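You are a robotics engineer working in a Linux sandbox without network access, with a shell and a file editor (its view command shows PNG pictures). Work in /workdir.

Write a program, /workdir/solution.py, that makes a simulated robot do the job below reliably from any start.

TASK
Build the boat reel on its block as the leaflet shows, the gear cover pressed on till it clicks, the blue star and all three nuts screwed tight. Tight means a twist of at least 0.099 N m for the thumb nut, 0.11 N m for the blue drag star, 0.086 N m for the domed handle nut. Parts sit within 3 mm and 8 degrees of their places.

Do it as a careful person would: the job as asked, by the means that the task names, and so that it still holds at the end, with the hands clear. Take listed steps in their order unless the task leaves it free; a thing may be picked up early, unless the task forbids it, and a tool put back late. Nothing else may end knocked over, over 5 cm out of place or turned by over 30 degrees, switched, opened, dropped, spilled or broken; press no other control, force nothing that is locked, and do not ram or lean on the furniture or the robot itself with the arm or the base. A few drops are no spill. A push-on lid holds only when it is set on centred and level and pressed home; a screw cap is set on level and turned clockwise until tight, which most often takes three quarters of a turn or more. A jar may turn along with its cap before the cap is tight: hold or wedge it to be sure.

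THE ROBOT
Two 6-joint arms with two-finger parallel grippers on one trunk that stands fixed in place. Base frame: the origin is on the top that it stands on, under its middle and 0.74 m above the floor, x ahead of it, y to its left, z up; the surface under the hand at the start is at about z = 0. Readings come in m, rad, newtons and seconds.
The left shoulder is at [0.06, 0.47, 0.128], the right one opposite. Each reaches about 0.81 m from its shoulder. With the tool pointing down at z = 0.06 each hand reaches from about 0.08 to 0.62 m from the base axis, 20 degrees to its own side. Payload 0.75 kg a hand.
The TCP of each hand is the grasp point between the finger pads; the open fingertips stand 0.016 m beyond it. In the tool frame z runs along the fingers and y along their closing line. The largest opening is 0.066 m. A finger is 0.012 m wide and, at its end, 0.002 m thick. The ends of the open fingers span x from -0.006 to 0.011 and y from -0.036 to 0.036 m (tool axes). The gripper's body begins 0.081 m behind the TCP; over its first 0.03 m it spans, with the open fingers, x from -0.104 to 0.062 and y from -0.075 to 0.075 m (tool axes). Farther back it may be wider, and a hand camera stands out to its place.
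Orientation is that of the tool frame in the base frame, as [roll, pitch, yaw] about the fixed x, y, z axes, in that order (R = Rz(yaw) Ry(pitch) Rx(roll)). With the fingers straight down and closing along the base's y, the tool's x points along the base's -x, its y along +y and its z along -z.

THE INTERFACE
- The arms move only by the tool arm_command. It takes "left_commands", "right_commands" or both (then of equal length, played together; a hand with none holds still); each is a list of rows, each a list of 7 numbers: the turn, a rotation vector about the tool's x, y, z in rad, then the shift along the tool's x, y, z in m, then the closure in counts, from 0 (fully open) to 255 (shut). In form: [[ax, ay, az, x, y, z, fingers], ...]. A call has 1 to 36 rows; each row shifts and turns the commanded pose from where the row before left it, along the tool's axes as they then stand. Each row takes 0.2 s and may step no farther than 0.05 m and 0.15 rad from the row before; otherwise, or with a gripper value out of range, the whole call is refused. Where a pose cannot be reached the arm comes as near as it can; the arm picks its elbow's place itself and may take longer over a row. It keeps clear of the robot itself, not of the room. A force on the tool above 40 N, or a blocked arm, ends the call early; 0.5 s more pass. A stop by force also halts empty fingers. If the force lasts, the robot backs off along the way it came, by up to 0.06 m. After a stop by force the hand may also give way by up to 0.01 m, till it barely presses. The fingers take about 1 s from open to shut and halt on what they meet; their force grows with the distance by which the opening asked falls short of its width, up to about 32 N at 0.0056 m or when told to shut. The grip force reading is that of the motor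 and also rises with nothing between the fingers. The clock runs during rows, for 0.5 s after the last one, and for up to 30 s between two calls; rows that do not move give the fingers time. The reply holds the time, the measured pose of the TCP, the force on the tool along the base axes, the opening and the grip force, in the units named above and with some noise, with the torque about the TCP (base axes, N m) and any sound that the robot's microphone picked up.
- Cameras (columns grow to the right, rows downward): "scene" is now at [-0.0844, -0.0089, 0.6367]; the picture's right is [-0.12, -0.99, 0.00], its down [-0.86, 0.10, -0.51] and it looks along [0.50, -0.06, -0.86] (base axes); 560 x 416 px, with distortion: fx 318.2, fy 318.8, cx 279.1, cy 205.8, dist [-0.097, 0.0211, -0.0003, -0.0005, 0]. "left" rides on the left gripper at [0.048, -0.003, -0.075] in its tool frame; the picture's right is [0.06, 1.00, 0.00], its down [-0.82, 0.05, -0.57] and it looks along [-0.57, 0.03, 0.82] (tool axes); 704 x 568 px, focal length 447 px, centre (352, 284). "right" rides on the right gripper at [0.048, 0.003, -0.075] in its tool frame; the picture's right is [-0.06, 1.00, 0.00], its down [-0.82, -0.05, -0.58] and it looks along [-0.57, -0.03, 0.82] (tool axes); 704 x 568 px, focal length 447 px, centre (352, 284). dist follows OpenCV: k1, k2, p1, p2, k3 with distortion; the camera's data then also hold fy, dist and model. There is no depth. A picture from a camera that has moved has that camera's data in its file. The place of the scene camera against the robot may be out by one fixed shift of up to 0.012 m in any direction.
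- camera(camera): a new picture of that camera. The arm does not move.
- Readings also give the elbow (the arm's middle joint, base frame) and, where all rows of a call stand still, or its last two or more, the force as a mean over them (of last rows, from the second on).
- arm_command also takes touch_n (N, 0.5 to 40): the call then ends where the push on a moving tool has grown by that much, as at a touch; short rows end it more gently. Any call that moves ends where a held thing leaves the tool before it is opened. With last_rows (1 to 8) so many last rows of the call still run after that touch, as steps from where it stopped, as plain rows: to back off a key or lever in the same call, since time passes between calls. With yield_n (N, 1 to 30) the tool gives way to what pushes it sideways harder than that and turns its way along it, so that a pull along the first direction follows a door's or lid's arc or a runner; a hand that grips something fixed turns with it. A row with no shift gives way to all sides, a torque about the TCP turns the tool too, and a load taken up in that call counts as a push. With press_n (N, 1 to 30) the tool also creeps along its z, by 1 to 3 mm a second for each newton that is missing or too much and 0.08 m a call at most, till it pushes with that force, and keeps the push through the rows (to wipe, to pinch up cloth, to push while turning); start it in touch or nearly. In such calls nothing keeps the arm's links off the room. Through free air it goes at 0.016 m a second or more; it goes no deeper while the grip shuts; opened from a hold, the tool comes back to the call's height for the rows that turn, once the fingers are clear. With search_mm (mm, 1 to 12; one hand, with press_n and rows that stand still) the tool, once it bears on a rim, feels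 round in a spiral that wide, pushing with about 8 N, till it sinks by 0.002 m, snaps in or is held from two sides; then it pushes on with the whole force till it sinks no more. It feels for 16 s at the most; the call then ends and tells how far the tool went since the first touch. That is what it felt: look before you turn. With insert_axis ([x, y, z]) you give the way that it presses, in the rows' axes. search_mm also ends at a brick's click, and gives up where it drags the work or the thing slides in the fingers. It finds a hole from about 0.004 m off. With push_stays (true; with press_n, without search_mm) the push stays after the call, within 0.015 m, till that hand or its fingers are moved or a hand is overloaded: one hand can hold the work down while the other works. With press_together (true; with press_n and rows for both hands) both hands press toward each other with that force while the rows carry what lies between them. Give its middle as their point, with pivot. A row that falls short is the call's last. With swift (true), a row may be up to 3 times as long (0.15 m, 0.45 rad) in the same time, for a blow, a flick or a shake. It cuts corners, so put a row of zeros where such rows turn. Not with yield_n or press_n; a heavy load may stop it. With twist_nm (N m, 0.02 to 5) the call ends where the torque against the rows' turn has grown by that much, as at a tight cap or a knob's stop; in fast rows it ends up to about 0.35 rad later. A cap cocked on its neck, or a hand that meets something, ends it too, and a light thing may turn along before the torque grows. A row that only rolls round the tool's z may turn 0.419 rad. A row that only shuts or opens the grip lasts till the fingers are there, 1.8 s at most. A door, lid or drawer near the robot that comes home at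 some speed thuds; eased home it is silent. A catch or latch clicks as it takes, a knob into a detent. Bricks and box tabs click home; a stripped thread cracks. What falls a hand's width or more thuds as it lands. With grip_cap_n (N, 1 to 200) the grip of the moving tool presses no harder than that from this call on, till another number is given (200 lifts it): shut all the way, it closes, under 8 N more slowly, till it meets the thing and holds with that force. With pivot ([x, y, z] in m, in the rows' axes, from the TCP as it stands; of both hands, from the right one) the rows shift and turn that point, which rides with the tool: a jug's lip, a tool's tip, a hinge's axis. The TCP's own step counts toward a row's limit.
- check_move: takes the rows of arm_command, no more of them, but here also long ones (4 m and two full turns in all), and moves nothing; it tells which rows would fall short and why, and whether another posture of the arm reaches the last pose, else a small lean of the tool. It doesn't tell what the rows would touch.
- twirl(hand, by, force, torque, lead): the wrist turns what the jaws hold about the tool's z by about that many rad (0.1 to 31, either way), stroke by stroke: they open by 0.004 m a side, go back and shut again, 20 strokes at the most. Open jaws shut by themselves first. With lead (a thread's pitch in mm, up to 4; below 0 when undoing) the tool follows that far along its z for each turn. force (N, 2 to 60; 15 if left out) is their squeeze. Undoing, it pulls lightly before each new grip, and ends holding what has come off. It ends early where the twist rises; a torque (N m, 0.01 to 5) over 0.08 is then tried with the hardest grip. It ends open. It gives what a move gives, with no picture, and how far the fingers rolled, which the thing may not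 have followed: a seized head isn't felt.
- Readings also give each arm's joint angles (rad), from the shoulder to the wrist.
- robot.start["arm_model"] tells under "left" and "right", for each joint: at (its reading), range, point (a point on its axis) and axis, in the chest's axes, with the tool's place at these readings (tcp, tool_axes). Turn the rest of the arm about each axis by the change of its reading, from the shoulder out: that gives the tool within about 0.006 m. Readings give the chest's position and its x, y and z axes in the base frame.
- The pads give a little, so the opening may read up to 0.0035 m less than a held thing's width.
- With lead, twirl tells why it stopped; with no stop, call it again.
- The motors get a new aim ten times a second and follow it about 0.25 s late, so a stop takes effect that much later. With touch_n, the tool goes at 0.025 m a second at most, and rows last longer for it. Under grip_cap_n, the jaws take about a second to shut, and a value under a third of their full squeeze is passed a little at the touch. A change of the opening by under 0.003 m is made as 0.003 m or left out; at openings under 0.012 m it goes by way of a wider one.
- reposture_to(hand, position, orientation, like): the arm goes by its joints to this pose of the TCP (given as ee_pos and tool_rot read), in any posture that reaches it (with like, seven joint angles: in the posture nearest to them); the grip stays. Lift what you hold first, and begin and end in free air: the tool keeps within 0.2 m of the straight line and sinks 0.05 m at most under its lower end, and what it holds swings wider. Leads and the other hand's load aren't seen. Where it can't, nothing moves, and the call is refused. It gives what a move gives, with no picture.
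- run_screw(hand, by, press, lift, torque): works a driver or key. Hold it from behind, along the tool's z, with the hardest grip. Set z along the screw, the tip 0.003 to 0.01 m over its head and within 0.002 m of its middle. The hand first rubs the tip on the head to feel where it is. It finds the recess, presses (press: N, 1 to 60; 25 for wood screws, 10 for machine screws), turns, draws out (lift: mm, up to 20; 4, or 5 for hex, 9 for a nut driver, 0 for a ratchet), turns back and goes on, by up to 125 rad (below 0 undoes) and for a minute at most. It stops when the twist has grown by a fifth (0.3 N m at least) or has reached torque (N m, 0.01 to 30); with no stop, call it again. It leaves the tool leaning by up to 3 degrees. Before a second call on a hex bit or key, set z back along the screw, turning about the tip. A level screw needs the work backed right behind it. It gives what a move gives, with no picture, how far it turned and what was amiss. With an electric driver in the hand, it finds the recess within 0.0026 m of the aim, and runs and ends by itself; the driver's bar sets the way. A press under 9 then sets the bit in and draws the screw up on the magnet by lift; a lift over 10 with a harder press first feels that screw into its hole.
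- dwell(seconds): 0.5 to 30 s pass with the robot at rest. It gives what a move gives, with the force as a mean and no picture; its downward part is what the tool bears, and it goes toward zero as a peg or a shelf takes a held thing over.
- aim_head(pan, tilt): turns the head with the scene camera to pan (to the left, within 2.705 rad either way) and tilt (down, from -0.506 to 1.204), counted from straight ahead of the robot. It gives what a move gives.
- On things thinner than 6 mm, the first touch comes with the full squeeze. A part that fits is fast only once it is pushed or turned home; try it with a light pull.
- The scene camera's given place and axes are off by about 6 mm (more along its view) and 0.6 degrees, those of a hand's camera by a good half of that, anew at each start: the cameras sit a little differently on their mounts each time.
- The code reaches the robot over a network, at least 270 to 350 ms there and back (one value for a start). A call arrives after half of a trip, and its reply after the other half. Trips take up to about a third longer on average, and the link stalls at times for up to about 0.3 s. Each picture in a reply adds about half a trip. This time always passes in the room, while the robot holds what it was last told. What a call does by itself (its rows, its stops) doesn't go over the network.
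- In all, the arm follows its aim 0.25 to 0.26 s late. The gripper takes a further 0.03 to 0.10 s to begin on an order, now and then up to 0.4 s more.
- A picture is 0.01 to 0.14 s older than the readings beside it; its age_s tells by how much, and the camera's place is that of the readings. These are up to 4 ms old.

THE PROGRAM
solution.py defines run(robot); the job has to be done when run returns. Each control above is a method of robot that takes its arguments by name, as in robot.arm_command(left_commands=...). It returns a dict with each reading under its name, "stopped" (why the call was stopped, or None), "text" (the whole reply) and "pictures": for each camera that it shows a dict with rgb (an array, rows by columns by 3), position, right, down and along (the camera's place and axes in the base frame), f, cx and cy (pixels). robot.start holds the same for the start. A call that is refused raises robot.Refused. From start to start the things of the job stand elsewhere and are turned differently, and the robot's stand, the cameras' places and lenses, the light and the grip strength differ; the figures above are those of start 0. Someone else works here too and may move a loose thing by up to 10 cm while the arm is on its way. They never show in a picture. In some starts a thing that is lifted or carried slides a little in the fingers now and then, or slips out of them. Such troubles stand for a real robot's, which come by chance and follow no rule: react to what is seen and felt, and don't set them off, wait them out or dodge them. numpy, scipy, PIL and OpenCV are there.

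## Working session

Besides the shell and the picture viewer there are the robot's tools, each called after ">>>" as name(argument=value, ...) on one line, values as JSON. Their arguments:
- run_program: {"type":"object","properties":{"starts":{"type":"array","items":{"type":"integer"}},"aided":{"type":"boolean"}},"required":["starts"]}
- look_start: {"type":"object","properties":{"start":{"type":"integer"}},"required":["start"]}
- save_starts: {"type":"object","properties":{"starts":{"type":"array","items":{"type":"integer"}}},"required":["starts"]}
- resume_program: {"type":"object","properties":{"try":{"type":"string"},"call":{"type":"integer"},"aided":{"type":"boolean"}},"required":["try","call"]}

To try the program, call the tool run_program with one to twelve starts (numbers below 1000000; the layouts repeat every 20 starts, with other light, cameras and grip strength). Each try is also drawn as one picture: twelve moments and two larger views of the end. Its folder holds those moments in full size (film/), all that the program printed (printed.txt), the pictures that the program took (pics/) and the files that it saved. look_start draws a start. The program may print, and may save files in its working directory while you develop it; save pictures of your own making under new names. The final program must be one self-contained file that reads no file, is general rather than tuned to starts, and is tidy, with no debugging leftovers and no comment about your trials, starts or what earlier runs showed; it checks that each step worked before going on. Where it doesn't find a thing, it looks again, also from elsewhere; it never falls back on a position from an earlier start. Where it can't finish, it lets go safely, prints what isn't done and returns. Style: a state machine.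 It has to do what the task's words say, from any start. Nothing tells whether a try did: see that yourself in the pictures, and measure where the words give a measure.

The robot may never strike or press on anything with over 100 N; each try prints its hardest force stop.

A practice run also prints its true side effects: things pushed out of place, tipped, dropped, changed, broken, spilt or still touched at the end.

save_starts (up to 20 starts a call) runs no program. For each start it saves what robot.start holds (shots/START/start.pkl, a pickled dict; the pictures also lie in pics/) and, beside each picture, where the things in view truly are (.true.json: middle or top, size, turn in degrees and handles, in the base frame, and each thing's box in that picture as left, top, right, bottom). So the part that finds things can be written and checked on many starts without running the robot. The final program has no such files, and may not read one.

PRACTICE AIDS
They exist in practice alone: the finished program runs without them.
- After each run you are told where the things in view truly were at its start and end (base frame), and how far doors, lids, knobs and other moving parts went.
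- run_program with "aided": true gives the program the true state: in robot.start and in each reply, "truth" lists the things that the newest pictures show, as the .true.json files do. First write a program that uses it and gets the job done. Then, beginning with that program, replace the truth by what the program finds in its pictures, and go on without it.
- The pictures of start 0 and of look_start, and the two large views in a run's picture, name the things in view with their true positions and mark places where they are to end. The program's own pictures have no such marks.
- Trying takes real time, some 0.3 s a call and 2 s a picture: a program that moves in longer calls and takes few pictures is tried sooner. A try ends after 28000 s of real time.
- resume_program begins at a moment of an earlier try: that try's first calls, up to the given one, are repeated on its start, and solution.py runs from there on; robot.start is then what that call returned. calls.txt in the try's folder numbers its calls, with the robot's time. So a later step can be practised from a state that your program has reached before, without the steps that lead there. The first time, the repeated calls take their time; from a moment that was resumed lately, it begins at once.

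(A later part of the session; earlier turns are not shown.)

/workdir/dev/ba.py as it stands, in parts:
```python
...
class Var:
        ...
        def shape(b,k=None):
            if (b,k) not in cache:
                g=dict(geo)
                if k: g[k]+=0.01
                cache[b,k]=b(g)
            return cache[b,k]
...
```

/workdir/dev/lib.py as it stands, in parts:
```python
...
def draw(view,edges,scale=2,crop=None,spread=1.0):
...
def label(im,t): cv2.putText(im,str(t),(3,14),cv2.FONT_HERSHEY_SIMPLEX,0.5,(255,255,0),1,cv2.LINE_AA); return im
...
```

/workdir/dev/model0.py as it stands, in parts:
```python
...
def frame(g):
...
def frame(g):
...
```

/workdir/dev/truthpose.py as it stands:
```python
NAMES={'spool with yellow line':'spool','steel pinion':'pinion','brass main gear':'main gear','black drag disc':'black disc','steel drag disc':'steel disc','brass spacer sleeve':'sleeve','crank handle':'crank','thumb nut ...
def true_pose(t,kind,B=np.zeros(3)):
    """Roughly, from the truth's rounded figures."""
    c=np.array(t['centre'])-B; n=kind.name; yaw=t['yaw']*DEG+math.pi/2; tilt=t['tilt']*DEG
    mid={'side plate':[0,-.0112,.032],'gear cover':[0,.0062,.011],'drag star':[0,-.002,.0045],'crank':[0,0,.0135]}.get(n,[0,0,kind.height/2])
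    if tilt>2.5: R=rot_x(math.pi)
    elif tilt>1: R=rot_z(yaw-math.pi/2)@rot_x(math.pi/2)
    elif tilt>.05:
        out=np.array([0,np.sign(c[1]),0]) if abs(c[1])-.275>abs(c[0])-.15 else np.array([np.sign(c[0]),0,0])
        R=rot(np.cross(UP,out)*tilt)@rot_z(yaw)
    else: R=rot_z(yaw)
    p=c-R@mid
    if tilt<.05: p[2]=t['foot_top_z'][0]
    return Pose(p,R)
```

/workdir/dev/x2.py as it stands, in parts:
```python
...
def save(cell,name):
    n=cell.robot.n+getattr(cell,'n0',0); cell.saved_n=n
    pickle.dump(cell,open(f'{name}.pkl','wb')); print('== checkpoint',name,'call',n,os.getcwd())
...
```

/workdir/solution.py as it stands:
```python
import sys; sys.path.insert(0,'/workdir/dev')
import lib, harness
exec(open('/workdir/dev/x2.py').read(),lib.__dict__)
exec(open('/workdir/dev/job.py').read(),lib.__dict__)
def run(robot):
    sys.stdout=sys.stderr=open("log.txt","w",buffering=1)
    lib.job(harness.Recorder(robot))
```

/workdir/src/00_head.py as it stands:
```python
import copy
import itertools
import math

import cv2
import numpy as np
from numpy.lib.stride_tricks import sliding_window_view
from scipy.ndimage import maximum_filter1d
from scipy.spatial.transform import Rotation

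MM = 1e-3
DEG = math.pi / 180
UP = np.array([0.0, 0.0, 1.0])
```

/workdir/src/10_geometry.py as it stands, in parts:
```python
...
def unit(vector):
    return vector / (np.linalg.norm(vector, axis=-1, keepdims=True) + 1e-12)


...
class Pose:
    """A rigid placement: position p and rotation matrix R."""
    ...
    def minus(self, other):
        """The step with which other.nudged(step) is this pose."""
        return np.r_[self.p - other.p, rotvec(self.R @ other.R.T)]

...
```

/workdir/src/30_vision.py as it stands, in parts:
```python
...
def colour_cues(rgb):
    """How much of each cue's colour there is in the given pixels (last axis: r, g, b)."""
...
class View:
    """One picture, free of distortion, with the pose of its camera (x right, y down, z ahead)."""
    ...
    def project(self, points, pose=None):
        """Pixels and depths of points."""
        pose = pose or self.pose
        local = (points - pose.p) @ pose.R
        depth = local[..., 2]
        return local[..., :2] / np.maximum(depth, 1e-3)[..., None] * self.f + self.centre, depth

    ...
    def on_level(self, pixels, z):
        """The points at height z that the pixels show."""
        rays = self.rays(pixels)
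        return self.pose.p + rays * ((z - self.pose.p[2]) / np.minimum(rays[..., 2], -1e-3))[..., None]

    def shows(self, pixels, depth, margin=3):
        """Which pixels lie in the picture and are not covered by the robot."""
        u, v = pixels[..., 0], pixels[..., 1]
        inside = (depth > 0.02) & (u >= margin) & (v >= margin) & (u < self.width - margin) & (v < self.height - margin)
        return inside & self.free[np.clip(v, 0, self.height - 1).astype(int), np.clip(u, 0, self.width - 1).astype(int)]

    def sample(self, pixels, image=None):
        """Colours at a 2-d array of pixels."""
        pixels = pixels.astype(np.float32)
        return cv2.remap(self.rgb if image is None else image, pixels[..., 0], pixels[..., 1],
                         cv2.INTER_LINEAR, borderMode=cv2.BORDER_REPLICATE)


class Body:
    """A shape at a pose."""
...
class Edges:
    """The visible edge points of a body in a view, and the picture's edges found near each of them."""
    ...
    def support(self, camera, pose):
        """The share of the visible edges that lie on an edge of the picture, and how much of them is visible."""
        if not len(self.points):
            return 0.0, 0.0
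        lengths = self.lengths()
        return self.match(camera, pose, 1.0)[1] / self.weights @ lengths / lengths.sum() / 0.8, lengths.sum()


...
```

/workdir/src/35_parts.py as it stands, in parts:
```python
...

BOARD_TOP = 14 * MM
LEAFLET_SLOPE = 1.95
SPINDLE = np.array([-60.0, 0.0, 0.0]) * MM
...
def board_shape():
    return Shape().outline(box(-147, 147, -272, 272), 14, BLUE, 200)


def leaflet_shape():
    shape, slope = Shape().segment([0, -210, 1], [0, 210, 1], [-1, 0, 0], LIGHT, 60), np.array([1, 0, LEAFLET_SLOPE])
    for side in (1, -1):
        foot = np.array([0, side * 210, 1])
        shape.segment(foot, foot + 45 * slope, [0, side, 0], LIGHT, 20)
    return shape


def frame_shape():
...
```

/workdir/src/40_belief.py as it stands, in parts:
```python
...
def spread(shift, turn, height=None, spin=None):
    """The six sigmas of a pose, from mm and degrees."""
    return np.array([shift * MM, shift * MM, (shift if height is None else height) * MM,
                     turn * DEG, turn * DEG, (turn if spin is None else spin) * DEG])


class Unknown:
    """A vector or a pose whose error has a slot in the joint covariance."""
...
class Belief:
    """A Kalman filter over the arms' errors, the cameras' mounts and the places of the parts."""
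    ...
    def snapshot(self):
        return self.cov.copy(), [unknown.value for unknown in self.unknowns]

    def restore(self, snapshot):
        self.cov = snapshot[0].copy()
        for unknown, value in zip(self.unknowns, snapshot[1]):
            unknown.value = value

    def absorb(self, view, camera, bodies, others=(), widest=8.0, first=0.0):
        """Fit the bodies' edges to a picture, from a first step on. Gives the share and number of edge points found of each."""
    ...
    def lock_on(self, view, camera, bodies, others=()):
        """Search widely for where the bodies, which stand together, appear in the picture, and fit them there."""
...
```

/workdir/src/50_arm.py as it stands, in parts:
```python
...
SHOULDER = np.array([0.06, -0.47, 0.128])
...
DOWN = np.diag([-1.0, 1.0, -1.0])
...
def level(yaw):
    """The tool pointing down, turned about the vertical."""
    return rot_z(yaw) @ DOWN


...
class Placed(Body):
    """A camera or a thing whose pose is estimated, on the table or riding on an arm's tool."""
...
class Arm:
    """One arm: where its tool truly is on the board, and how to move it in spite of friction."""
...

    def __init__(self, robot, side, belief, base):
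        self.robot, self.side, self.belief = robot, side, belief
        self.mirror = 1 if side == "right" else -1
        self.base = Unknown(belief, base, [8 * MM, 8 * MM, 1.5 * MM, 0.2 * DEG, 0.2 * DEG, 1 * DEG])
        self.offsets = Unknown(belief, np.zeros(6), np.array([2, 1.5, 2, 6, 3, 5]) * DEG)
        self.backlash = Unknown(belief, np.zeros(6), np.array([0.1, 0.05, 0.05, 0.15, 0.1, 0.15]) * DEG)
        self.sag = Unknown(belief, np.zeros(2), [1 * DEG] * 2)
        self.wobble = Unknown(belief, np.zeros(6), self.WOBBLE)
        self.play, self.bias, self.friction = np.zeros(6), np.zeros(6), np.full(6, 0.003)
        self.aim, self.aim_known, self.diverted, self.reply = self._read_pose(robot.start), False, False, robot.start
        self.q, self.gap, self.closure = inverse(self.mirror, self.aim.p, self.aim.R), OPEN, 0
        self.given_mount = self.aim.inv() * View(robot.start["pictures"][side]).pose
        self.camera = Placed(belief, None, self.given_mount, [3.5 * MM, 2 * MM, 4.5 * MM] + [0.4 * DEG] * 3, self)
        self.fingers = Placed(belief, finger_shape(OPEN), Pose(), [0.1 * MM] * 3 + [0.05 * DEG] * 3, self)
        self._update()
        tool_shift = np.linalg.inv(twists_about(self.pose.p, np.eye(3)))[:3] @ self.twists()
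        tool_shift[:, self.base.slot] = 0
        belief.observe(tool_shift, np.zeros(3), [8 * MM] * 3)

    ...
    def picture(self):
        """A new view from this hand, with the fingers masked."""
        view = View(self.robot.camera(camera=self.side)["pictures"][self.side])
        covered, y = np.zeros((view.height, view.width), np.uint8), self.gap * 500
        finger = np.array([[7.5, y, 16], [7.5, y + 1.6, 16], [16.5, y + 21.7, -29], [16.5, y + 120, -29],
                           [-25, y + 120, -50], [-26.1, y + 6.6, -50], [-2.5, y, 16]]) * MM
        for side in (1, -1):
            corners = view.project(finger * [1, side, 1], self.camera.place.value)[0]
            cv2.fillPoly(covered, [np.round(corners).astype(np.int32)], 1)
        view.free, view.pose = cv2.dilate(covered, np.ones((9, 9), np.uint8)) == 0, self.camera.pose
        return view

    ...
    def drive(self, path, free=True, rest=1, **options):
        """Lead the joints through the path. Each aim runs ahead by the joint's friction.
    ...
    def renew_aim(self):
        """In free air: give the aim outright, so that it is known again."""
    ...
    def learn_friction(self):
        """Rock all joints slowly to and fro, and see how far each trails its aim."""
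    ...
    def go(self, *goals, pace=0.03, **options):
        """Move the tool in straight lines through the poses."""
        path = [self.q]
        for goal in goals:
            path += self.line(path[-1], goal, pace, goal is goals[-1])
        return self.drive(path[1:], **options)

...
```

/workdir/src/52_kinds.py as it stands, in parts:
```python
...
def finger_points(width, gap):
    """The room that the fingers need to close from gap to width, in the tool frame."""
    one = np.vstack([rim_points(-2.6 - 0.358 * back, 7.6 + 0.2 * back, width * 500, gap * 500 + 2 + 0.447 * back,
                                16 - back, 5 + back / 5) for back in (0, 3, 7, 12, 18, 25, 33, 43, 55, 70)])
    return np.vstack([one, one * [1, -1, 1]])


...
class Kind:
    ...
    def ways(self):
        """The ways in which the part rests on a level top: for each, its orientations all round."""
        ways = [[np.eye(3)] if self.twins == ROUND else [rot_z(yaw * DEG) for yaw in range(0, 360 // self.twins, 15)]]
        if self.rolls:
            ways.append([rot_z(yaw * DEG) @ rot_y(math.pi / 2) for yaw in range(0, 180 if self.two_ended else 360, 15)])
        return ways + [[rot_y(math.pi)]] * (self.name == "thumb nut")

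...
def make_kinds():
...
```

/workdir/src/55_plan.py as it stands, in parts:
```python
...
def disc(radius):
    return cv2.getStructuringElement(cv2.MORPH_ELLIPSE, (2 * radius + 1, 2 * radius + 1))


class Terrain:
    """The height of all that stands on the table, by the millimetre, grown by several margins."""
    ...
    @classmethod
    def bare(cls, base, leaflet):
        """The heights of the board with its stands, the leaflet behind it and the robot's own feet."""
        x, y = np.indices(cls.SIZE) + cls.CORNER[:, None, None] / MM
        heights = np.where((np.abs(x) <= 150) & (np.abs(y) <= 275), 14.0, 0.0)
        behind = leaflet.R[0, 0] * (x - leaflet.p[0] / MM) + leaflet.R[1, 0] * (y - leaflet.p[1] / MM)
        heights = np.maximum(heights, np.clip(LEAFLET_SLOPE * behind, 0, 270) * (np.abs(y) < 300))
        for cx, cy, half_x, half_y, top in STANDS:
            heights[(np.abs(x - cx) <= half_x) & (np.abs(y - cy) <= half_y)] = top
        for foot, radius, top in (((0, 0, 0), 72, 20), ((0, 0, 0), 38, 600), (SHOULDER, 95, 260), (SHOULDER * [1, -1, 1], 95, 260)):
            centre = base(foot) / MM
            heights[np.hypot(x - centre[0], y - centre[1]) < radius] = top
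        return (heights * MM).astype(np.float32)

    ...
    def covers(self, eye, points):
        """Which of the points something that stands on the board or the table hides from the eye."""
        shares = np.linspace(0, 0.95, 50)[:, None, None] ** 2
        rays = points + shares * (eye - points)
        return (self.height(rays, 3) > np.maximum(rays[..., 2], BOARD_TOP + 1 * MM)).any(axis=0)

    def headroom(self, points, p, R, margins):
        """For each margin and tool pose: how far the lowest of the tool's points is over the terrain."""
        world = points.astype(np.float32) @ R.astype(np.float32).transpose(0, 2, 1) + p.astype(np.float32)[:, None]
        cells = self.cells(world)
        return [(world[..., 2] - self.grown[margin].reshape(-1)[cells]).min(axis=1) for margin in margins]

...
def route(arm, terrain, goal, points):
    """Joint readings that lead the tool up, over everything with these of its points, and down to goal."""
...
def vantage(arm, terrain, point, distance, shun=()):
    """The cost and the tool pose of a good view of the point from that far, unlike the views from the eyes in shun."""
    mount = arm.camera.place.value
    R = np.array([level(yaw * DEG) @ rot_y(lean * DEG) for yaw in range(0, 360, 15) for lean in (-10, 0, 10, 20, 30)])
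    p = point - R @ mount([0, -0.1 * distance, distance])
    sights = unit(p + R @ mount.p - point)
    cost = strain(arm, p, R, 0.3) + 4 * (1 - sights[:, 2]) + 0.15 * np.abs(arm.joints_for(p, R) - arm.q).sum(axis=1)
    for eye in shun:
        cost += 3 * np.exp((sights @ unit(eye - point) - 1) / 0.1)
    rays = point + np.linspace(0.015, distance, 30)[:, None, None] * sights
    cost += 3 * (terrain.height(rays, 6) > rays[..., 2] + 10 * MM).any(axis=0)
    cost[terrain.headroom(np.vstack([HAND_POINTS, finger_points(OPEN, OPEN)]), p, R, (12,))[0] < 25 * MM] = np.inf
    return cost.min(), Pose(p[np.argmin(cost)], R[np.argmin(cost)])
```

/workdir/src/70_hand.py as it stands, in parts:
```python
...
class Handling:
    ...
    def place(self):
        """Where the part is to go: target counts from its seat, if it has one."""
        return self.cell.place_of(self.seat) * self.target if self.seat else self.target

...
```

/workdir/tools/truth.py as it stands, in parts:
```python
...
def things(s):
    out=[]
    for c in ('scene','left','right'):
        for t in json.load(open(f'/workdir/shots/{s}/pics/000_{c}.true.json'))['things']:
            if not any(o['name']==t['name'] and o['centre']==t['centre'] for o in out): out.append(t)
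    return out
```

View /workdir/pics/m.png

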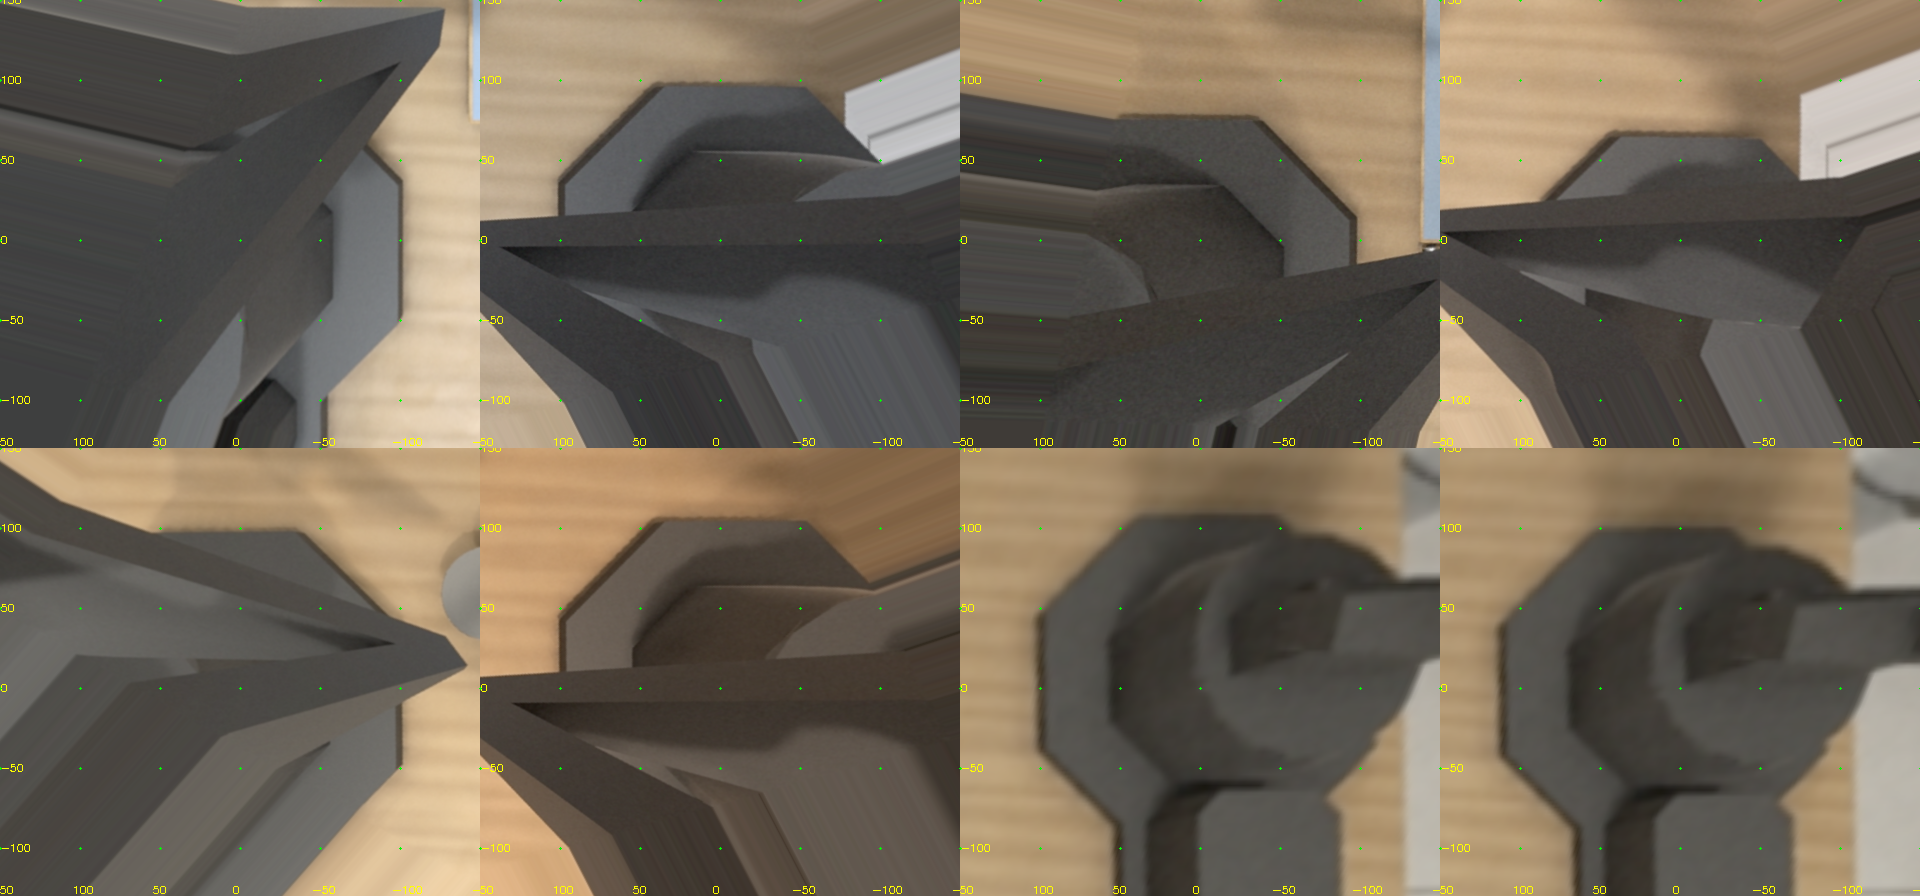

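```bash
cd /workdir && cat > src/58_find.py <<'E'
# ---------------------------------------------------------------- recognising parts

def edge_tensor(rgb):
    """The products xx, xy and yy of the picture's relative slopes."""
    brightness = cv2.blur(rgb.mean(axis=2), (5, 5))[..., None] + 25
    dx, dy = (cv2.Sobel(rgb, -1, x, 1 - x) / 8 / brightness for x in (1, 0))
    return np.stack([(dx * dx).sum(axis=2), (dx * dy).sum(axis=2), (dy * dy).sum(axis=2)], axis=-1)


def spots_in(view, terrain):
    """How bold, and where, edges run in more than one direction, apart from what stands on the terrain. The boldest come first."""
    grid = np.stack(np.meshgrid(np.arange(1.5, view.width, 4), np.arange(1.5, view.height, 4)), axis=-1)
    ground = view.on_level(grid.reshape(-1, 2), 0.0)
    bare = ~terrain.covers(view.pose.p, ground) & (np.linalg.norm(ground - view.pose.p, axis=1) < 0.42)
    bare &= np.linalg.norm(np.abs(view.on_level(grid.reshape(-1, 2), BOARD_TOP)[:, :2]) - BOARD_HALF, axis=1) > 9 * MM
    bare = cv2.resize(bare.reshape(grid.shape[:2]).astype(np.uint8), (view.width, view.height), interpolation=cv2.INTER_NEAREST)
    tensor = edge_tensor(view.rgb)
    tensor *= (cv2.erode(bare & view.free, disc(3)) / (tensor[..., 0] + tensor[..., 2] + 0.12 ** 2))[..., None]
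    scale = 4 * MM * view.f / view.pose.p[2]
    xx, xy, yy = cv2.GaussianBlur(tensor, (0, 0), scale).transpose(2, 0, 1)
    bold = (xx + yy) / 2 - np.hypot((xx - yy) / 2, xy)
    peaks = np.argwhere((bold >= cv2.dilate(bold, disc(round(2.5 * scale)))) & (bold > 0.03))
    return sorted(((bold[v, u], np.array([u, v], float)) for v, u in peaks), key=lambda spot: -spot[0])


def restings(kind, turns, point, terrain):
    """How a part with one of these orientations can rest near point: its middle's height, its orientation and
    whether it is tipped off a step."""
    around = arc(0, 0, kind.radius + 5 * MM, 0, 345, 24) @ np.eye(2, 3)
    uphill, skin = terrain.height(point + around) @ around, kind.shape.skin[::5] - kind.middle
    tries = [(0, 0)]
    if np.linalg.norm(uphill) > 1e-5:
        tries += [(1, 0), (-1, 0)] + [(0, tip) for tip in (12, 24, 36) if kind.radius > 12 * MM]
    poses = {}
    for (k, turn), (slide, tip) in itertools.product(enumerate(turns), tries):
        R = rot(np.cross(unit(uphill), UP) * tip * DEG) @ turn
        points = skin @ R.T + slide * (kind.radius + 5 * MM) * unit(uphill)
        height = (terrain.height(point + points) - points[:, 2]).max()
        poses[k, tip, round(height / (2 * MM))] = height, R, tip > 0
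    return list(poses.values())


class Sighting(Body):
    """A part of some kind, fitted to pictures from a guess. worth tells how well it fits them, from 0 to 1."""

    def __init__(self, kind, pose, tipped, views, known):
        belief, views = Belief(), [copy.copy(view) for view in views]
        body = Placed(belief, kind.shape, pose, spread(1.5, 5 if tipped else 0.7, 3 if tipped else 0.4, 5))
        cameras = [Placed(belief, None, view.pose, spread(0.8, 0.1)) for view in views]
        for view, camera in zip(views, cameras):
            belief.absorb(view, camera, [body], known, widest=3)
        super().__init__(kind.shape, body.pose)
        for view, camera in zip(views, cameras):
            view.pose = camera.pose
        shares, lengths = np.array([Edges(view, self, known, 3).support(view.pose, self.pose) for view in views]).T
        self.kind, self.tipped, self.middle = kind, tipped, self.pose(kind.middle)
        self.worth = shares @ lengths / (lengths.sum() + 1) * self._colour_fit(views[0])
        self.evidence = (self.worth - 0.5) * lengths.sum() / len(views)

    def _colour_fit(self, view):
        pixels, depth = view.project(self.pose(self.shape.skin[::7]))
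        shown = view.shows(pixels, depth)
        if shown.mean() < 0.6:
            return 0.0
        brass = np.percentile(colour_cues(view.sample(pixels[shown][None])[0])[:, BRASS], 65)
        lack = {BRASS: 0.18 - brass, LIGHT: brass - 0.15, DARK: brass - 0.15}.get(self.kind.colour, 0)
        return float(np.clip(1 - 4 * lack, 0, 1))

    def rests_on(self, terrain):
        """Whether it neither floats nor sticks in other things."""
        points = self.pose(self.shape.skin[::3])
        return (points[:, 2] - terrain.height(points, 1)).min() < 3 * MM and np.mean(points[:, 2] < terrain.height(points) - 2 * MM) < 0.2


def sightings(kind, pixel, views, terrain, known):
    """The ways in which a part of this kind could be what the first view shows near that pixel."""
    view, half, reach = views[0], 56, 22
    point = view.on_level(pixel, terrain.height(view.on_level(pixel, BOARD_TOP)) + kind.middle[2])
    zoom = min(17 * np.linalg.norm(point - view.pose.p) / (kind.size * view.f), 1.5)
    patch = cv2.getRectSubPix(view.rgb, (round((2 * half + 1) / zoom),) * 2, tuple(pixel))
    tensor, angles = edge_tensor(cv2.resize(patch, (2 * half + 1,) * 2, interpolation=cv2.INTER_AREA)), np.arange(8) * math.pi / 8
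    across = np.maximum(tensor @ np.array([np.cos(angles) ** 2, np.sin(2 * angles), np.sin(angles) ** 2], np.float32), 0)
    maps = across / (across + 0.05 ** 2) * (across / (tensor[..., :1] + tensor[..., 2:] + 1e-9)) ** 3
    windows = sliding_window_view(cv2.GaussianBlur(maps, (0, 0), 0.7), (2 * reach + 1,) * 2, axis=(0, 1))
    found = []
    for turns in kind.ways():
        guesses = []
        for height, R, tipped in restings(kind, turns, point, terrain):
            edges = Edges(view, Body(kind.shape, Pose(view.on_level(pixel, height) - R @ kind.middle, R)), reach=0)
            u, v = np.clip(np.round((edges.pixels - pixel) * zoom).astype(int) + half - reach, 0, 2 * (half - reach)).T
            way = np.round(np.arctan2(edges.normals[:, 1], edges.normals[:, 0]) * 8 / math.pi).astype(int) % 8
            lengths = edges.lengths()
            scores = np.tensordot(lengths, windows[v, u, way], 1) / (lengths.sum() + 2 / zoom)
            shift = (np.array(np.unravel_index(np.argmax(scores), scores.shape)[::-1]) - reach) / zoom
            guesses.append((scores.max(), Pose(view.on_level(pixel + shift, height) - R @ kind.middle, R), tipped))
        guesses.sort(key=lambda guess: -guess[0])
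        found += [Sighting(kind, pose, tipped, views, known) for score, pose, tipped in guesses[:3] if score > 0.28]
    return [sighting for sighting in found if sighting.rests_on(terrain)]
E
cat > src/65_search.py <<'E'
# ---------------------------------------------------------------- searching the table

FAR, NEAR = 0.27, 0.175
SURE, LIKELY, FAINT = 0.8, 0.63, 0.5


class Search:
    """Looks for the parts that are missing: where they are expected, then wherever something stands out."""

    def __init__(self, cell, near=None, thorough=False):
        self.cell, self.thorough, self.terrain = cell, thorough, cell.terrain()
        self.views, self.leads, self.places, self.examined = [], [], [], []
        x, y = np.meshgrid(np.arange(-0.32, 0.24, 0.01), np.arange(-0.46, 0.461, 0.01), indexing="ij")
        self.grid = np.stack([x, y, 0 * x], axis=-1)
        self.grid[..., 2] = np.minimum(self.terrain.height(self.grid), BOARD_TOP) + 8 * MM
        self.hope = np.exp(-np.linalg.norm(np.maximum(np.abs(self.grid[..., :2]) - BOARD_HALF - 0.05, 0), axis=-1) / 0.04)
        if near is not None:
            self.hope += 20 * np.exp(-np.sum((self.grid - near)[..., :2] ** 2, axis=-1) / (2 * 0.07 ** 2))
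        self.hope *= (self.terrain.height(self.grid) < 0.1) & (cell.base.inv()(self.grid)[..., 0] > -0.04)

    def chosen(self):
        """The sightings that account best for the missing parts, one at each place."""
        values = np.zeros((len(self.places), len(self.cell.missing)))
        for i, rivals in enumerate(self.places):
            for j, kind in enumerate(self.cell.missing):
                if kind in rivals and rivals[kind].evidence > 0.5 * max(rival.evidence for rival in rivals.values()):
                    values[i, j] = rivals[kind].evidence
        return [self.places[i][self.cell.missing[j]] for i, j in zip(*linear_sum_assignment(-values)) if values[i, j] > 0]

    def complete(self, least):
        return sum(sighting.worth > least for sighting in self.chosen()) == len(self.cell.missing)

    def note(self, found):
        """Keep the best sighting of each kind at one place."""
        rivals = {sighting.kind: sighting for sighting in sorted(found, key=lambda s: s.evidence) if sighting.worth > LIKELY}
        if rivals:
            self.places.append(rivals)
            self.terrain = self.cell.terrain(more=self.chosen())

    def study(self, view):
        """Note what a picture shows to be bare, and what in it is worth a closer look."""
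        flat = self.grid.reshape(-1, 3)
        seen = (np.linalg.norm(flat - view.pose.p, axis=1) < 0.35) & ~self.terrain.covers(view.pose.p, flat)
        for shift in ((8, 0, 0), (-8, 0, 0), (0, 8, 0), (0, -8, 0)):
            seen &= view.shows(*view.project(flat + np.array(shift) * MM))
        self.hope[seen.reshape(self.hope.shape)] *= 0.03
        self.leads += [(bold, point, view) for bold, _, point in self.spots(view)[:12]]
        self.views = self.views[-11:] + [view]

    def spots(self, view):
        """Boldness, pixel and place of what stands out. A thorough search looks on top of known things as well."""
        return [(bold, pixel, view.on_level(pixel, self.terrain.height(view.on_level(pixel, BOARD_TOP)) * 0.5 + BOARD_TOP))
                for bold, pixel in spots_in(view, Terrain(self.cell.ground, []) if self.thorough else self.terrain)]

    def showing(self, point, views, margin=8 * MM):
        return [view for view in views if view.shows(*view.project(point + margin * np.vstack([np.eye(3), -np.eye(3)]))).all()]

    def peek(self, point, distance, shun=()):
        view = self.cell.peek(point, distance, self.terrain, [view.pose.p for view in shun])
        if view:
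            self.study(view)
        return view

    def expect(self, kind, poses):
        """See whether a part is at one of these poses, which lie close together."""
        point, known = poses[0](kind.middle), [self.cell.frame, *self.cell.parts]
        views = sorted(self.showing(point, self.views, kind.size / 2), key=lambda view: np.linalg.norm(view.pose.p - point))[:2]
        for _ in range(2):
            found = [Sighting(kind, pose, False, views, known) for pose in poses if len(views) == 2]
            if any(sighting.worth > SURE for sighting in found):
                break
            views = [view for view in [self.peek(point, NEAR, views[:1])] if view] + views[:1]
        else:
            found = [Sighting(kind, pose, False, views, known) for pose in poses if views]
        self.note([sighting for sighting in found if sighting.worth > (SURE + LIKELY) / 2])

    def follow(self, point, source):
        """Look closely at a place, from two sides if need be."""
        views, found, known = [source], [], [self.cell.frame, *self.cell.parts, *self.chosen()]
        taken = [sighting.kind for sighting in self.chosen() if sighting.worth > SURE]
        kinds = [kind for kind in dict.fromkeys(self.cell.missing) if taken.count(kind) < self.cell.missing.count(kind)]
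        self.examined.append(point)
        for _ in range(2):
            view = self.peek(point, NEAR, views)
            if not view:
                break
            views.insert(0, view)
            found = [Sighting(old.kind, old.pose, old.tipped, views, known) for old in found if old.worth > FAINT]
            pixels = [pixel for _, pixel, place in self.spots(view) if np.linalg.norm((place - point)[:2]) < 0.025]
            for pixel in pixels[:3]:
                found += [sighting for kind in kinds for sighting in sightings(kind, pixel, views, self.terrain, known)]
                if any(sighting.worth > SURE for sighting in found):
                    break
            best = max(found, key=lambda sighting: sighting.evidence, default=None)
            if not best or not FAINT < best.worth < SURE:
                break
            point = best.middle
        self.note([sighting for sighting in found if np.linalg.norm(sighting.middle - best.middle) < best.kind.size])

    def next_lead(self, least):
        """The nearest lead of at least that boldness that nothing accounts for yet."""
        def open_lead(bold, point, view):
            return (all(np.linalg.norm((point - place)[:2]) > 12 * MM for place in self.examined) and
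                    all(np.linalg.norm(np.cross(sighting.middle - view.pose.p, unit(point - view.pose.p))) > sighting.kind.size + 3 * MM
                        for sighting in self.chosen()))

        self.leads, here = [lead for lead in self.leads if open_lead(*lead)], self.cell.working.pose.p
        return max((lead for lead in self.leads if lead[0] > least), default=None,
                   key=lambda lead: lead[0] - 0.5 * np.linalg.norm(lead[1] - here))

    def run(self):
        """Go on till all missing parts are seen for sure or nothing is left to look at, and take in what is found."""
        for _ in range(60):
            if self.complete(SURE):
                break
            chances = cv2.GaussianBlur(self.hope, (0, 0), 4, borderType=cv2.BORDER_CONSTANT)
            spent = chances.max() < (0.15 if self.complete(LIKELY) else 0.04)
            lead = self.next_lead(0.05 if spent and not self.complete(LIKELY) else 0.09)
            if lead:
                self.follow(*lead[1:])
            elif spent:
                break
            else:
                cell = np.unravel_index(np.argmax(chances * self.hope ** 0.1), chances.shape)
                self.peek(self.grid[cell], FAR, self.views if self.thorough else ())
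                self.hope[np.linalg.norm(self.grid - self.grid[cell], axis=-1) < 0.025] *= 0.3
        for sighting in self.chosen():
            self.cell.add(sighting)
E
cat > src/60_cell.py <<'E'
# ---------------------------------------------------------------- the work place

class Trouble(Exception):
    """A step did not work."""


class Part(Placed):
    """One of the reel's parts. It has a seat once it is mounted."""

    def __init__(self, belief, kind, pose, sigma):
        super().__init__(belief, kind.shape, pose, sigma)
        self.kind, self.seat = kind, None

    def loosen(self, *sigmas, **more):
        self.belief.loosen(self.place, spread(*sigmas, **more))


class Cell:
    """The robot and what it knows of its surroundings, in the board's axes."""

    def __init__(self, robot):
        self.robot, self.belief, self.kinds = robot, Belief(), make_kinds()
        self.arms = [Arm(robot, side, self.belief) for side in ("left", "right")]
        self.parts, self.missing, self.working = [], [self.kinds[seat.kind] for seat in SEATS], None
        self.board = Placed(self.belief, board_shape(), Pose(), np.zeros(6))
        self.frame = Placed(self.belief, frame_shape(), Pose(SPINDLE), spread(0.3, 0, 0, 0.2))
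        self.leaflet = Placed(self.belief, leaflet_shape(), Pose([0.183, 0, 0]), np.array([10 * MM, 45 * MM, 0, 0, 0, 3 * DEG]))
        self.base, self.ground = Pose(), None

    def find_board(self):
        """Spread the arms, look down with the head and set up the board's axes."""
        for arm in self.arms:
            arm.renew_aim()
            arm.go(self.parking(arm), pace=0.04)
        for pan, tilt, ahead in ((0, 1.1, 0.28), (0.15, 1.0, 0.36), (-0.15, 1.2, 0.22)):
            self.robot.aim_head(pan=pan, tilt=tilt)
            view, belief = View(self.robot.camera(camera="scene")["pictures"]["scene"]), Belief()
            board = Placed(belief, self.board.shape, Pose([ahead, 0, 0]), spread(60, 0, 0, 6))
            head = Placed(belief, None, view.pose, spread(7, 0.5))
            if belief.lock_on(view, head, [board])[0][0] > 0.7:
                break
        else:
            raise Trouble("the board is not to be seen")
        self.base = board.pose.inv()
        for arm in self.arms:
            arm.base.value = self.base
        head = Placed(self.belief, None, self.base * head.pose, spread(3, 0.5))
        self.belief.absorb(view, head, [self.board, self.frame])
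        self.belief.lock_on(view, head, [self.leaflet])
        self.leaflet.belief.loosen(self.leaflet.place, spread(1.5, 0, 0, 0.4))
        self.map_ground()

    def map_ground(self):
        self.ground = Terrain.bare([arm.base.value * Pose(SHOULDER * [1, arm.mirror, 0]) for arm in self.arms], self.leaflet.pose)

    def calibrate(self, arm):
        """Learn where the camera sits on the hand and what the joints' readings are off by. Gives the views."""
        out, backdrop = -arm.mirror, View(self.robot.start["pictures"][arm.side])
        backdrop.rgb = np.maximum(backdrop.rgb, arm.picture().rgb)
        for x, y, yaw in ((0.0, 0.12, 1.2), (0.02, 0.1, 1.8), (-0.04, 0.16, 0.8)):
            self.travel(arm, Pose([x, out * y, 0.24], level(arm.mirror * yaw)))
            view, before = arm.picture(), self.belief.snapshot()
            backdrop.rgb = np.maximum(backdrop.rgb, view.rgb)
            if self.belief.lock_on(backdrop, arm.camera, [arm.fingers])[0][0] > 0.88:
                arm.mask_fingers(view)
                if self.belief.lock_on(view, arm.camera, [self.board, self.frame])[1][0] > 0.65:
                    break
            self.belief.restore(before)
        else:
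            raise Trouble(f"the {arm.side} hand's camera does not show what it should")
        views = []
        for x, y, z, yaw in ((-0.03, 0.07, 0.19, 1.2), (-0.04, 0.04, 0.17, 2.4), (-0.04, 0.03, 0.16, 0.0),
                             (0.04, 0.12, 0.12, 2.0), (-0.05, 0.15, 0.11, 1.4)):
            arm.go(Pose([x, out * y, z], level(arm.mirror * yaw)))
            views.append(self.look(arm))
            if len(views) == 1:
                arm.learn_friction()
        self.map_ground()
        return views

    @staticmethod
    def parking(arm):
        return arm.base.value * Pose([0.32, -0.47 * arm.mirror, 0.24], DOWN)

    def bodies(self):
        return [self.board, self.frame, self.leaflet, *self.parts]

    def terrain(self, without=None, more=()):
        standing = [part for part in self.parts if part is not without and part.carrier not in self.arms]
        return Terrain(self.ground, [self.frame, *standing, *more])

    def place_of(self, seat):
        """The pose of a part that sits on this seat."""
        host = next((part for part in self.parts if part.kind.name == seat.host and part.seat), None)
        if seat.host != "frame" and not host:
            return self.place_of(next(other for other in SEATS if other.kind == seat.host)) * Pose(seat.point)
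        return (host or self.frame).pose * Pose(seat.point)

    def add(self, sighting):
        tipped = sighting.tipped
        self.parts.append(Part(self.belief, sighting.kind, sighting.pose, spread(1.2, 3 if tipped else 0.5, 1.5 if tipped else 0.4, 2)))
        self.missing.remove(sighting.kind)

    def lose(self, part):
        self.parts.remove(part)
        self.missing.append(part.kind)

    def jolt(self):
        """The frame's block stands loose, and may have shifted under a touch."""
        self.belief.loosen(self.frame.place, spread(0.4, 0, 0, 0.3))

    def look(self, arm):
        """Take a picture with the hand's camera and fit what is known to it. Parts that are not there are left out."""
        view, bodies, before = arm.picture(), self.bodies(), self.belief.snapshot()
        view.support = dict(zip(bodies, self.belief.absorb(view, arm.camera, bodies)))
        view.absent = [body for body in bodies[2:] if view.support[body][1] > 8 and view.support[body][0] < 0.45]
        if view.absent:
            self.belief.restore(before)
            self.belief.absorb(view, arm.camera, [body for body in bodies if body not in view.absent], view.absent)
        return view

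    def peek(self, point, distance, terrain, shun=()):
        """A view of the point by the arm that gets the better one, or None."""
        options = [(*vantage(arm, terrain, point, distance, shun), arm) for arm in self.arms]
        cost, pose, arm = min(options, key=lambda option: option[0] + 0.7 * (option[2] is not self.working))
        if cost == np.inf:
            return None
        self.travel(arm, pose)
        return self.look(arm)

    def travel(self, arm, goal):
        """Bring the tool to goal over all that stands in the way, with the other arm parked."""
        if self.working not in (arm, None):
            self.travel(self.working, self.parking(self.working))
        self.working = arm
        if not arm.aim_known:
            arm.renew_aim()
        loads = [part.place.value(part.shape.skin[::23]) for part in self.parts if part.carrier is arm]
        arm.drive(route(arm, self.terrain(), goal, np.vstack([HAND_POINTS, finger_points(arm.gap, arm.gap), *loads])))
        if arm.diverted:
            raise Trouble("the arm was stopped on its way")
E
python - <<'E'
p='/workdir/src/55_plan.py'; s=open(p).read()
s=s.replace('''    def bare(cls, base, leaflet):
        """The heights of the board with its stands, the leaflet behind it and the robot's own feet."""''','''    def bare(cls, feet, leaflet):
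        """The heights of the board with its stands, the leaflet behind it, the arms' feet and the mast between them."""''')
s=s.replace('''        heights = np.where((np.abs(x) <= 150) & (np.abs(y) <= 275), 14.0, 0.0)
        behind = leaflet.R[0, 0] * (x - leaflet.p[0] / MM) + leaflet.R[1, 0] * (y - leaflet.p[1] / MM)
        heights = np.maximum(heights, np.clip(LEAFLET_SLOPE * behind, 0, 270) * (np.abs(y) < 300))
''','''        heights = np.where((np.abs(x) <= BOARD_HALF[0] / MM) & (np.abs(y) <= BOARD_HALF[1] / MM), BOARD_TOP / MM, 0.0)
        behind, aside = ((x - leaflet.p[0] / MM) * leaflet.R[0, k] + (y - leaflet.p[1] / MM) * leaflet.R[1, k] for k in (0, 1))
        heights = np.maximum(heights, np.clip(LEAFLET_SLOPE * behind + 3, 0, 270) * (np.abs(aside) < 216))
''')
s=s.replace('''        for foot, radius, top in (((0, 0, 0), 72, 20), ((0, 0, 0), 38, 600), (SHOULDER, 95, 260), (SHOULDER * [1, -1, 1], 95, 260)):
            centre = base(foot) / MM
            heights[np.hypot(x - centre[0], y - centre[1]) < radius] = top
''','''        mast = np.mean([foot([-SHOULDER[0], 0, 0]) for foot in feet], axis=0)
        posts = [(mast, 72, 20), (mast, 38, 600)] + [(foot.p, *size) for foot in feet for size in ((112, 18), (80, 260))]
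        for centre, radius, top in posts:
            heights[np.hypot(x - centre[0] / MM, y - centre[1] / MM) < radius] = top
''')
s=s.replace("    cost[terrain.headroom(np.vstack","    cost[p[:, 2] < 0.09] = np.inf\n    cost[terrain.headroom(np.vstack")
open(p,'w').write(s)
p='/workdir/src/35_parts.py'; s=open(p).read()
s=s.replace("BOARD_TOP = 14 * MM\n","BOARD_TOP, BOARD_HALF = 14 * MM, np.array([150, 275]) * MM\n"); open(p,'w').write(s)
p='/workdir/src/00_head.py'; s=open(p).read()
s=s.replace("from scipy.spatial","from scipy.optimize import linear_sum_assignment\nfrom scipy.spatial"); open(p,'w').write(s)
p='/workdir/src/50_arm.py'; s=open(p).read()
s=s.replace("def __init__(self, robot, side, belief, base):","def __init__(self, robot, side, belief):").replace("Unknown(belief, base, [8 * MM, 8 * MM,","Unknown(belief, Pose(), [10 * MM, 10 * MM,")
s=s.replace('''        """A new view from this hand, with the fingers masked."""
        view = View(self.robot.camera(camera=self.side)["pictures"][self.side])
        covered''','''        return self.mask_fingers(View(self.robot.camera(camera=self.side)["pictures"][self.side]))

    def mask_fingers(self, view):
        covered''')
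open(p,'w').write(s)
E
cat > dev/x3.py <<'E'
exec(open('/workdir/dev/truthpose.py').read())
import time
def true_things(cell):
    T=cell.robot.camera(camera='scene').get('truth')
    if T is None: return []
    T=T['things'] if isinstance(T,dict) else T
    if not hasattr(cell,'B'): cell.B=np.array([t for t in T if t['name']=='steel drag disc'][0]['centre'])*[1,1,0]-[.085,0,0]
    return [dict(t,centre=np.array(t['centre'])-cell.B) for t in T]
NSHOT=[0]; VERBOSE=[0]; FOCUS=[None]
def now(cell): return max(a.reply['t'] for a in cell.arms)
_look=Cell.look
def look(cell,arm):
    focus=FOCUS[0] if FOCUS[0] in cell.parts else None; before=arm.pose; pb=focus.place.value if focus else None
    v=_look(cell,arm); bs=cell.bodies(); NSHOT[0]+=1; v.n=NSHOT[0]; tag=sys._getframe(2 if sys._getframe(1).f_code.co_name=='look' else 1).f_code.co_name
    im=draw(v,[Edges(v,b,bs,3) for b in bs],scale=1); label(im,f'{NSHOT[0]} {tag}'); Image.fromarray(im).save(f'L{NSHOT[0]:03d}.jpg',quality=88)
    print(f'    look {NSHOT[0]} {tag} {arm.side[0]}: arm',(arm.pose.minus(before)[:3]*1e3).round(1),('part %s sup %.2f/%d'%((focus.place.value.minus(pb)*([1e3]*3+[1/DEG]*3)).round(1),*v.support[focus]) if focus in v.support else ''),'frame %.2f/%d'%v.support[cell.frame],'ABSENT '+str([p.kind.name if hasattr(p,'kind') else 'leaflet' for p in v.absent]) if v.absent else '')
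    return v
Cell.look=look
def show(s): return '%s@%s t%.0f w%.2f e%.1f'%(s.kind.name,(s.middle*1e3).round(),s.pose.tilt/DEG,s.worth,s.evidence)
_note=Search.note
def snote(self,found):
    top=sorted(found,key=lambda s:-s.evidence); seen=set(); top=[s for s in top if not((s.kind,round(s.pose.tilt)) in seen or seen.add((s.kind,round(s.pose.tilt))))]
    print('  note t=%.0f look %d:'%(now(self.cell),NSHOT[0]),sys._getframe(1).f_code.co_name,*[show(s)+' |' for s in top[:3]],(self.examined[-1]*1e3).round() if not top and self.examined else ''); _note(self,found)
Search.note=snote
def compare(cell):
    for t in true_things(cell):
        if t['name'] in NAMES:
            P=[p for p in cell.parts if p.kind.name==NAMES[t['name']]]
            if not P: print('  CMP MISSING',t['name'],t['centre']*1e3); continue
            p=min(P,key=lambda p:np.linalg.norm(p.pose(p.kind.middle)-t['centre'])); d=(p.pose(p.kind.middle)-t['centre'])*1e3
            if np.linalg.norm(d)>3 or abs(p.pose.tilt/DEG-t['tilt'])>3: print('  CMP OFF',t['name'],d.round(1),round(p.pose.tilt/DEG),t['tilt'])
E
cat > dev/job.py <<'E'
def job(robot):
    t0=time.time(); cell=Cell(robot); cell.find_board()
    views=[v for arm in cell.arms for v in cell.calibrate(arm)]
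    print('calibrated',now(cell),time.process_time()); s=Search(cell)
    for v in views: s.study(v)
    for kind in cell.missing:
        if kind.stand: s.expect(kind,[kind.stand])
    s.run(); print('RESULT missing',[k.name for k in cell.missing],'t',now(cell),'looks',NSHOT[0],'real %.0f'%(time.time()-t0),'cpu %.0f'%time.process_time())
    for arm in cell.arms: cell.travel(arm,cell.parking(arm))
    compare(cell); cell.saved_n=robot.n; pickle.dump(cell,open('found.pkl','wb'))
E
sed -i 's/x2.py/x3.py/' solution.py; sed -i '1a import os; os.environ["OMP_NUM_THREADS"]=os.environ["OPENBLAS_NUM_THREADS"]="1"' solution.py; cat solution.py; python -c "
import sys; sys.path.insert(0,'dev'); import lib"
```

```text
import sys; sys.path.insert(0,'/workdir/dev')
import os; os.environ["OMP_NUM_THREADS"]=os.environ["OPENBLAS_NUM_THREADS"]="1"
import lib, harness
exec(open('/workdir/dev/x3.py').read(),lib.__dict__)
exec(open('/workdir/dev/job.py').read(),lib.__dict__)
def run(robot):
    sys.stdout=sys.stderr=open("log.txt","w",buffering=1)
    lib.job(harness.Recorder(robot))
```

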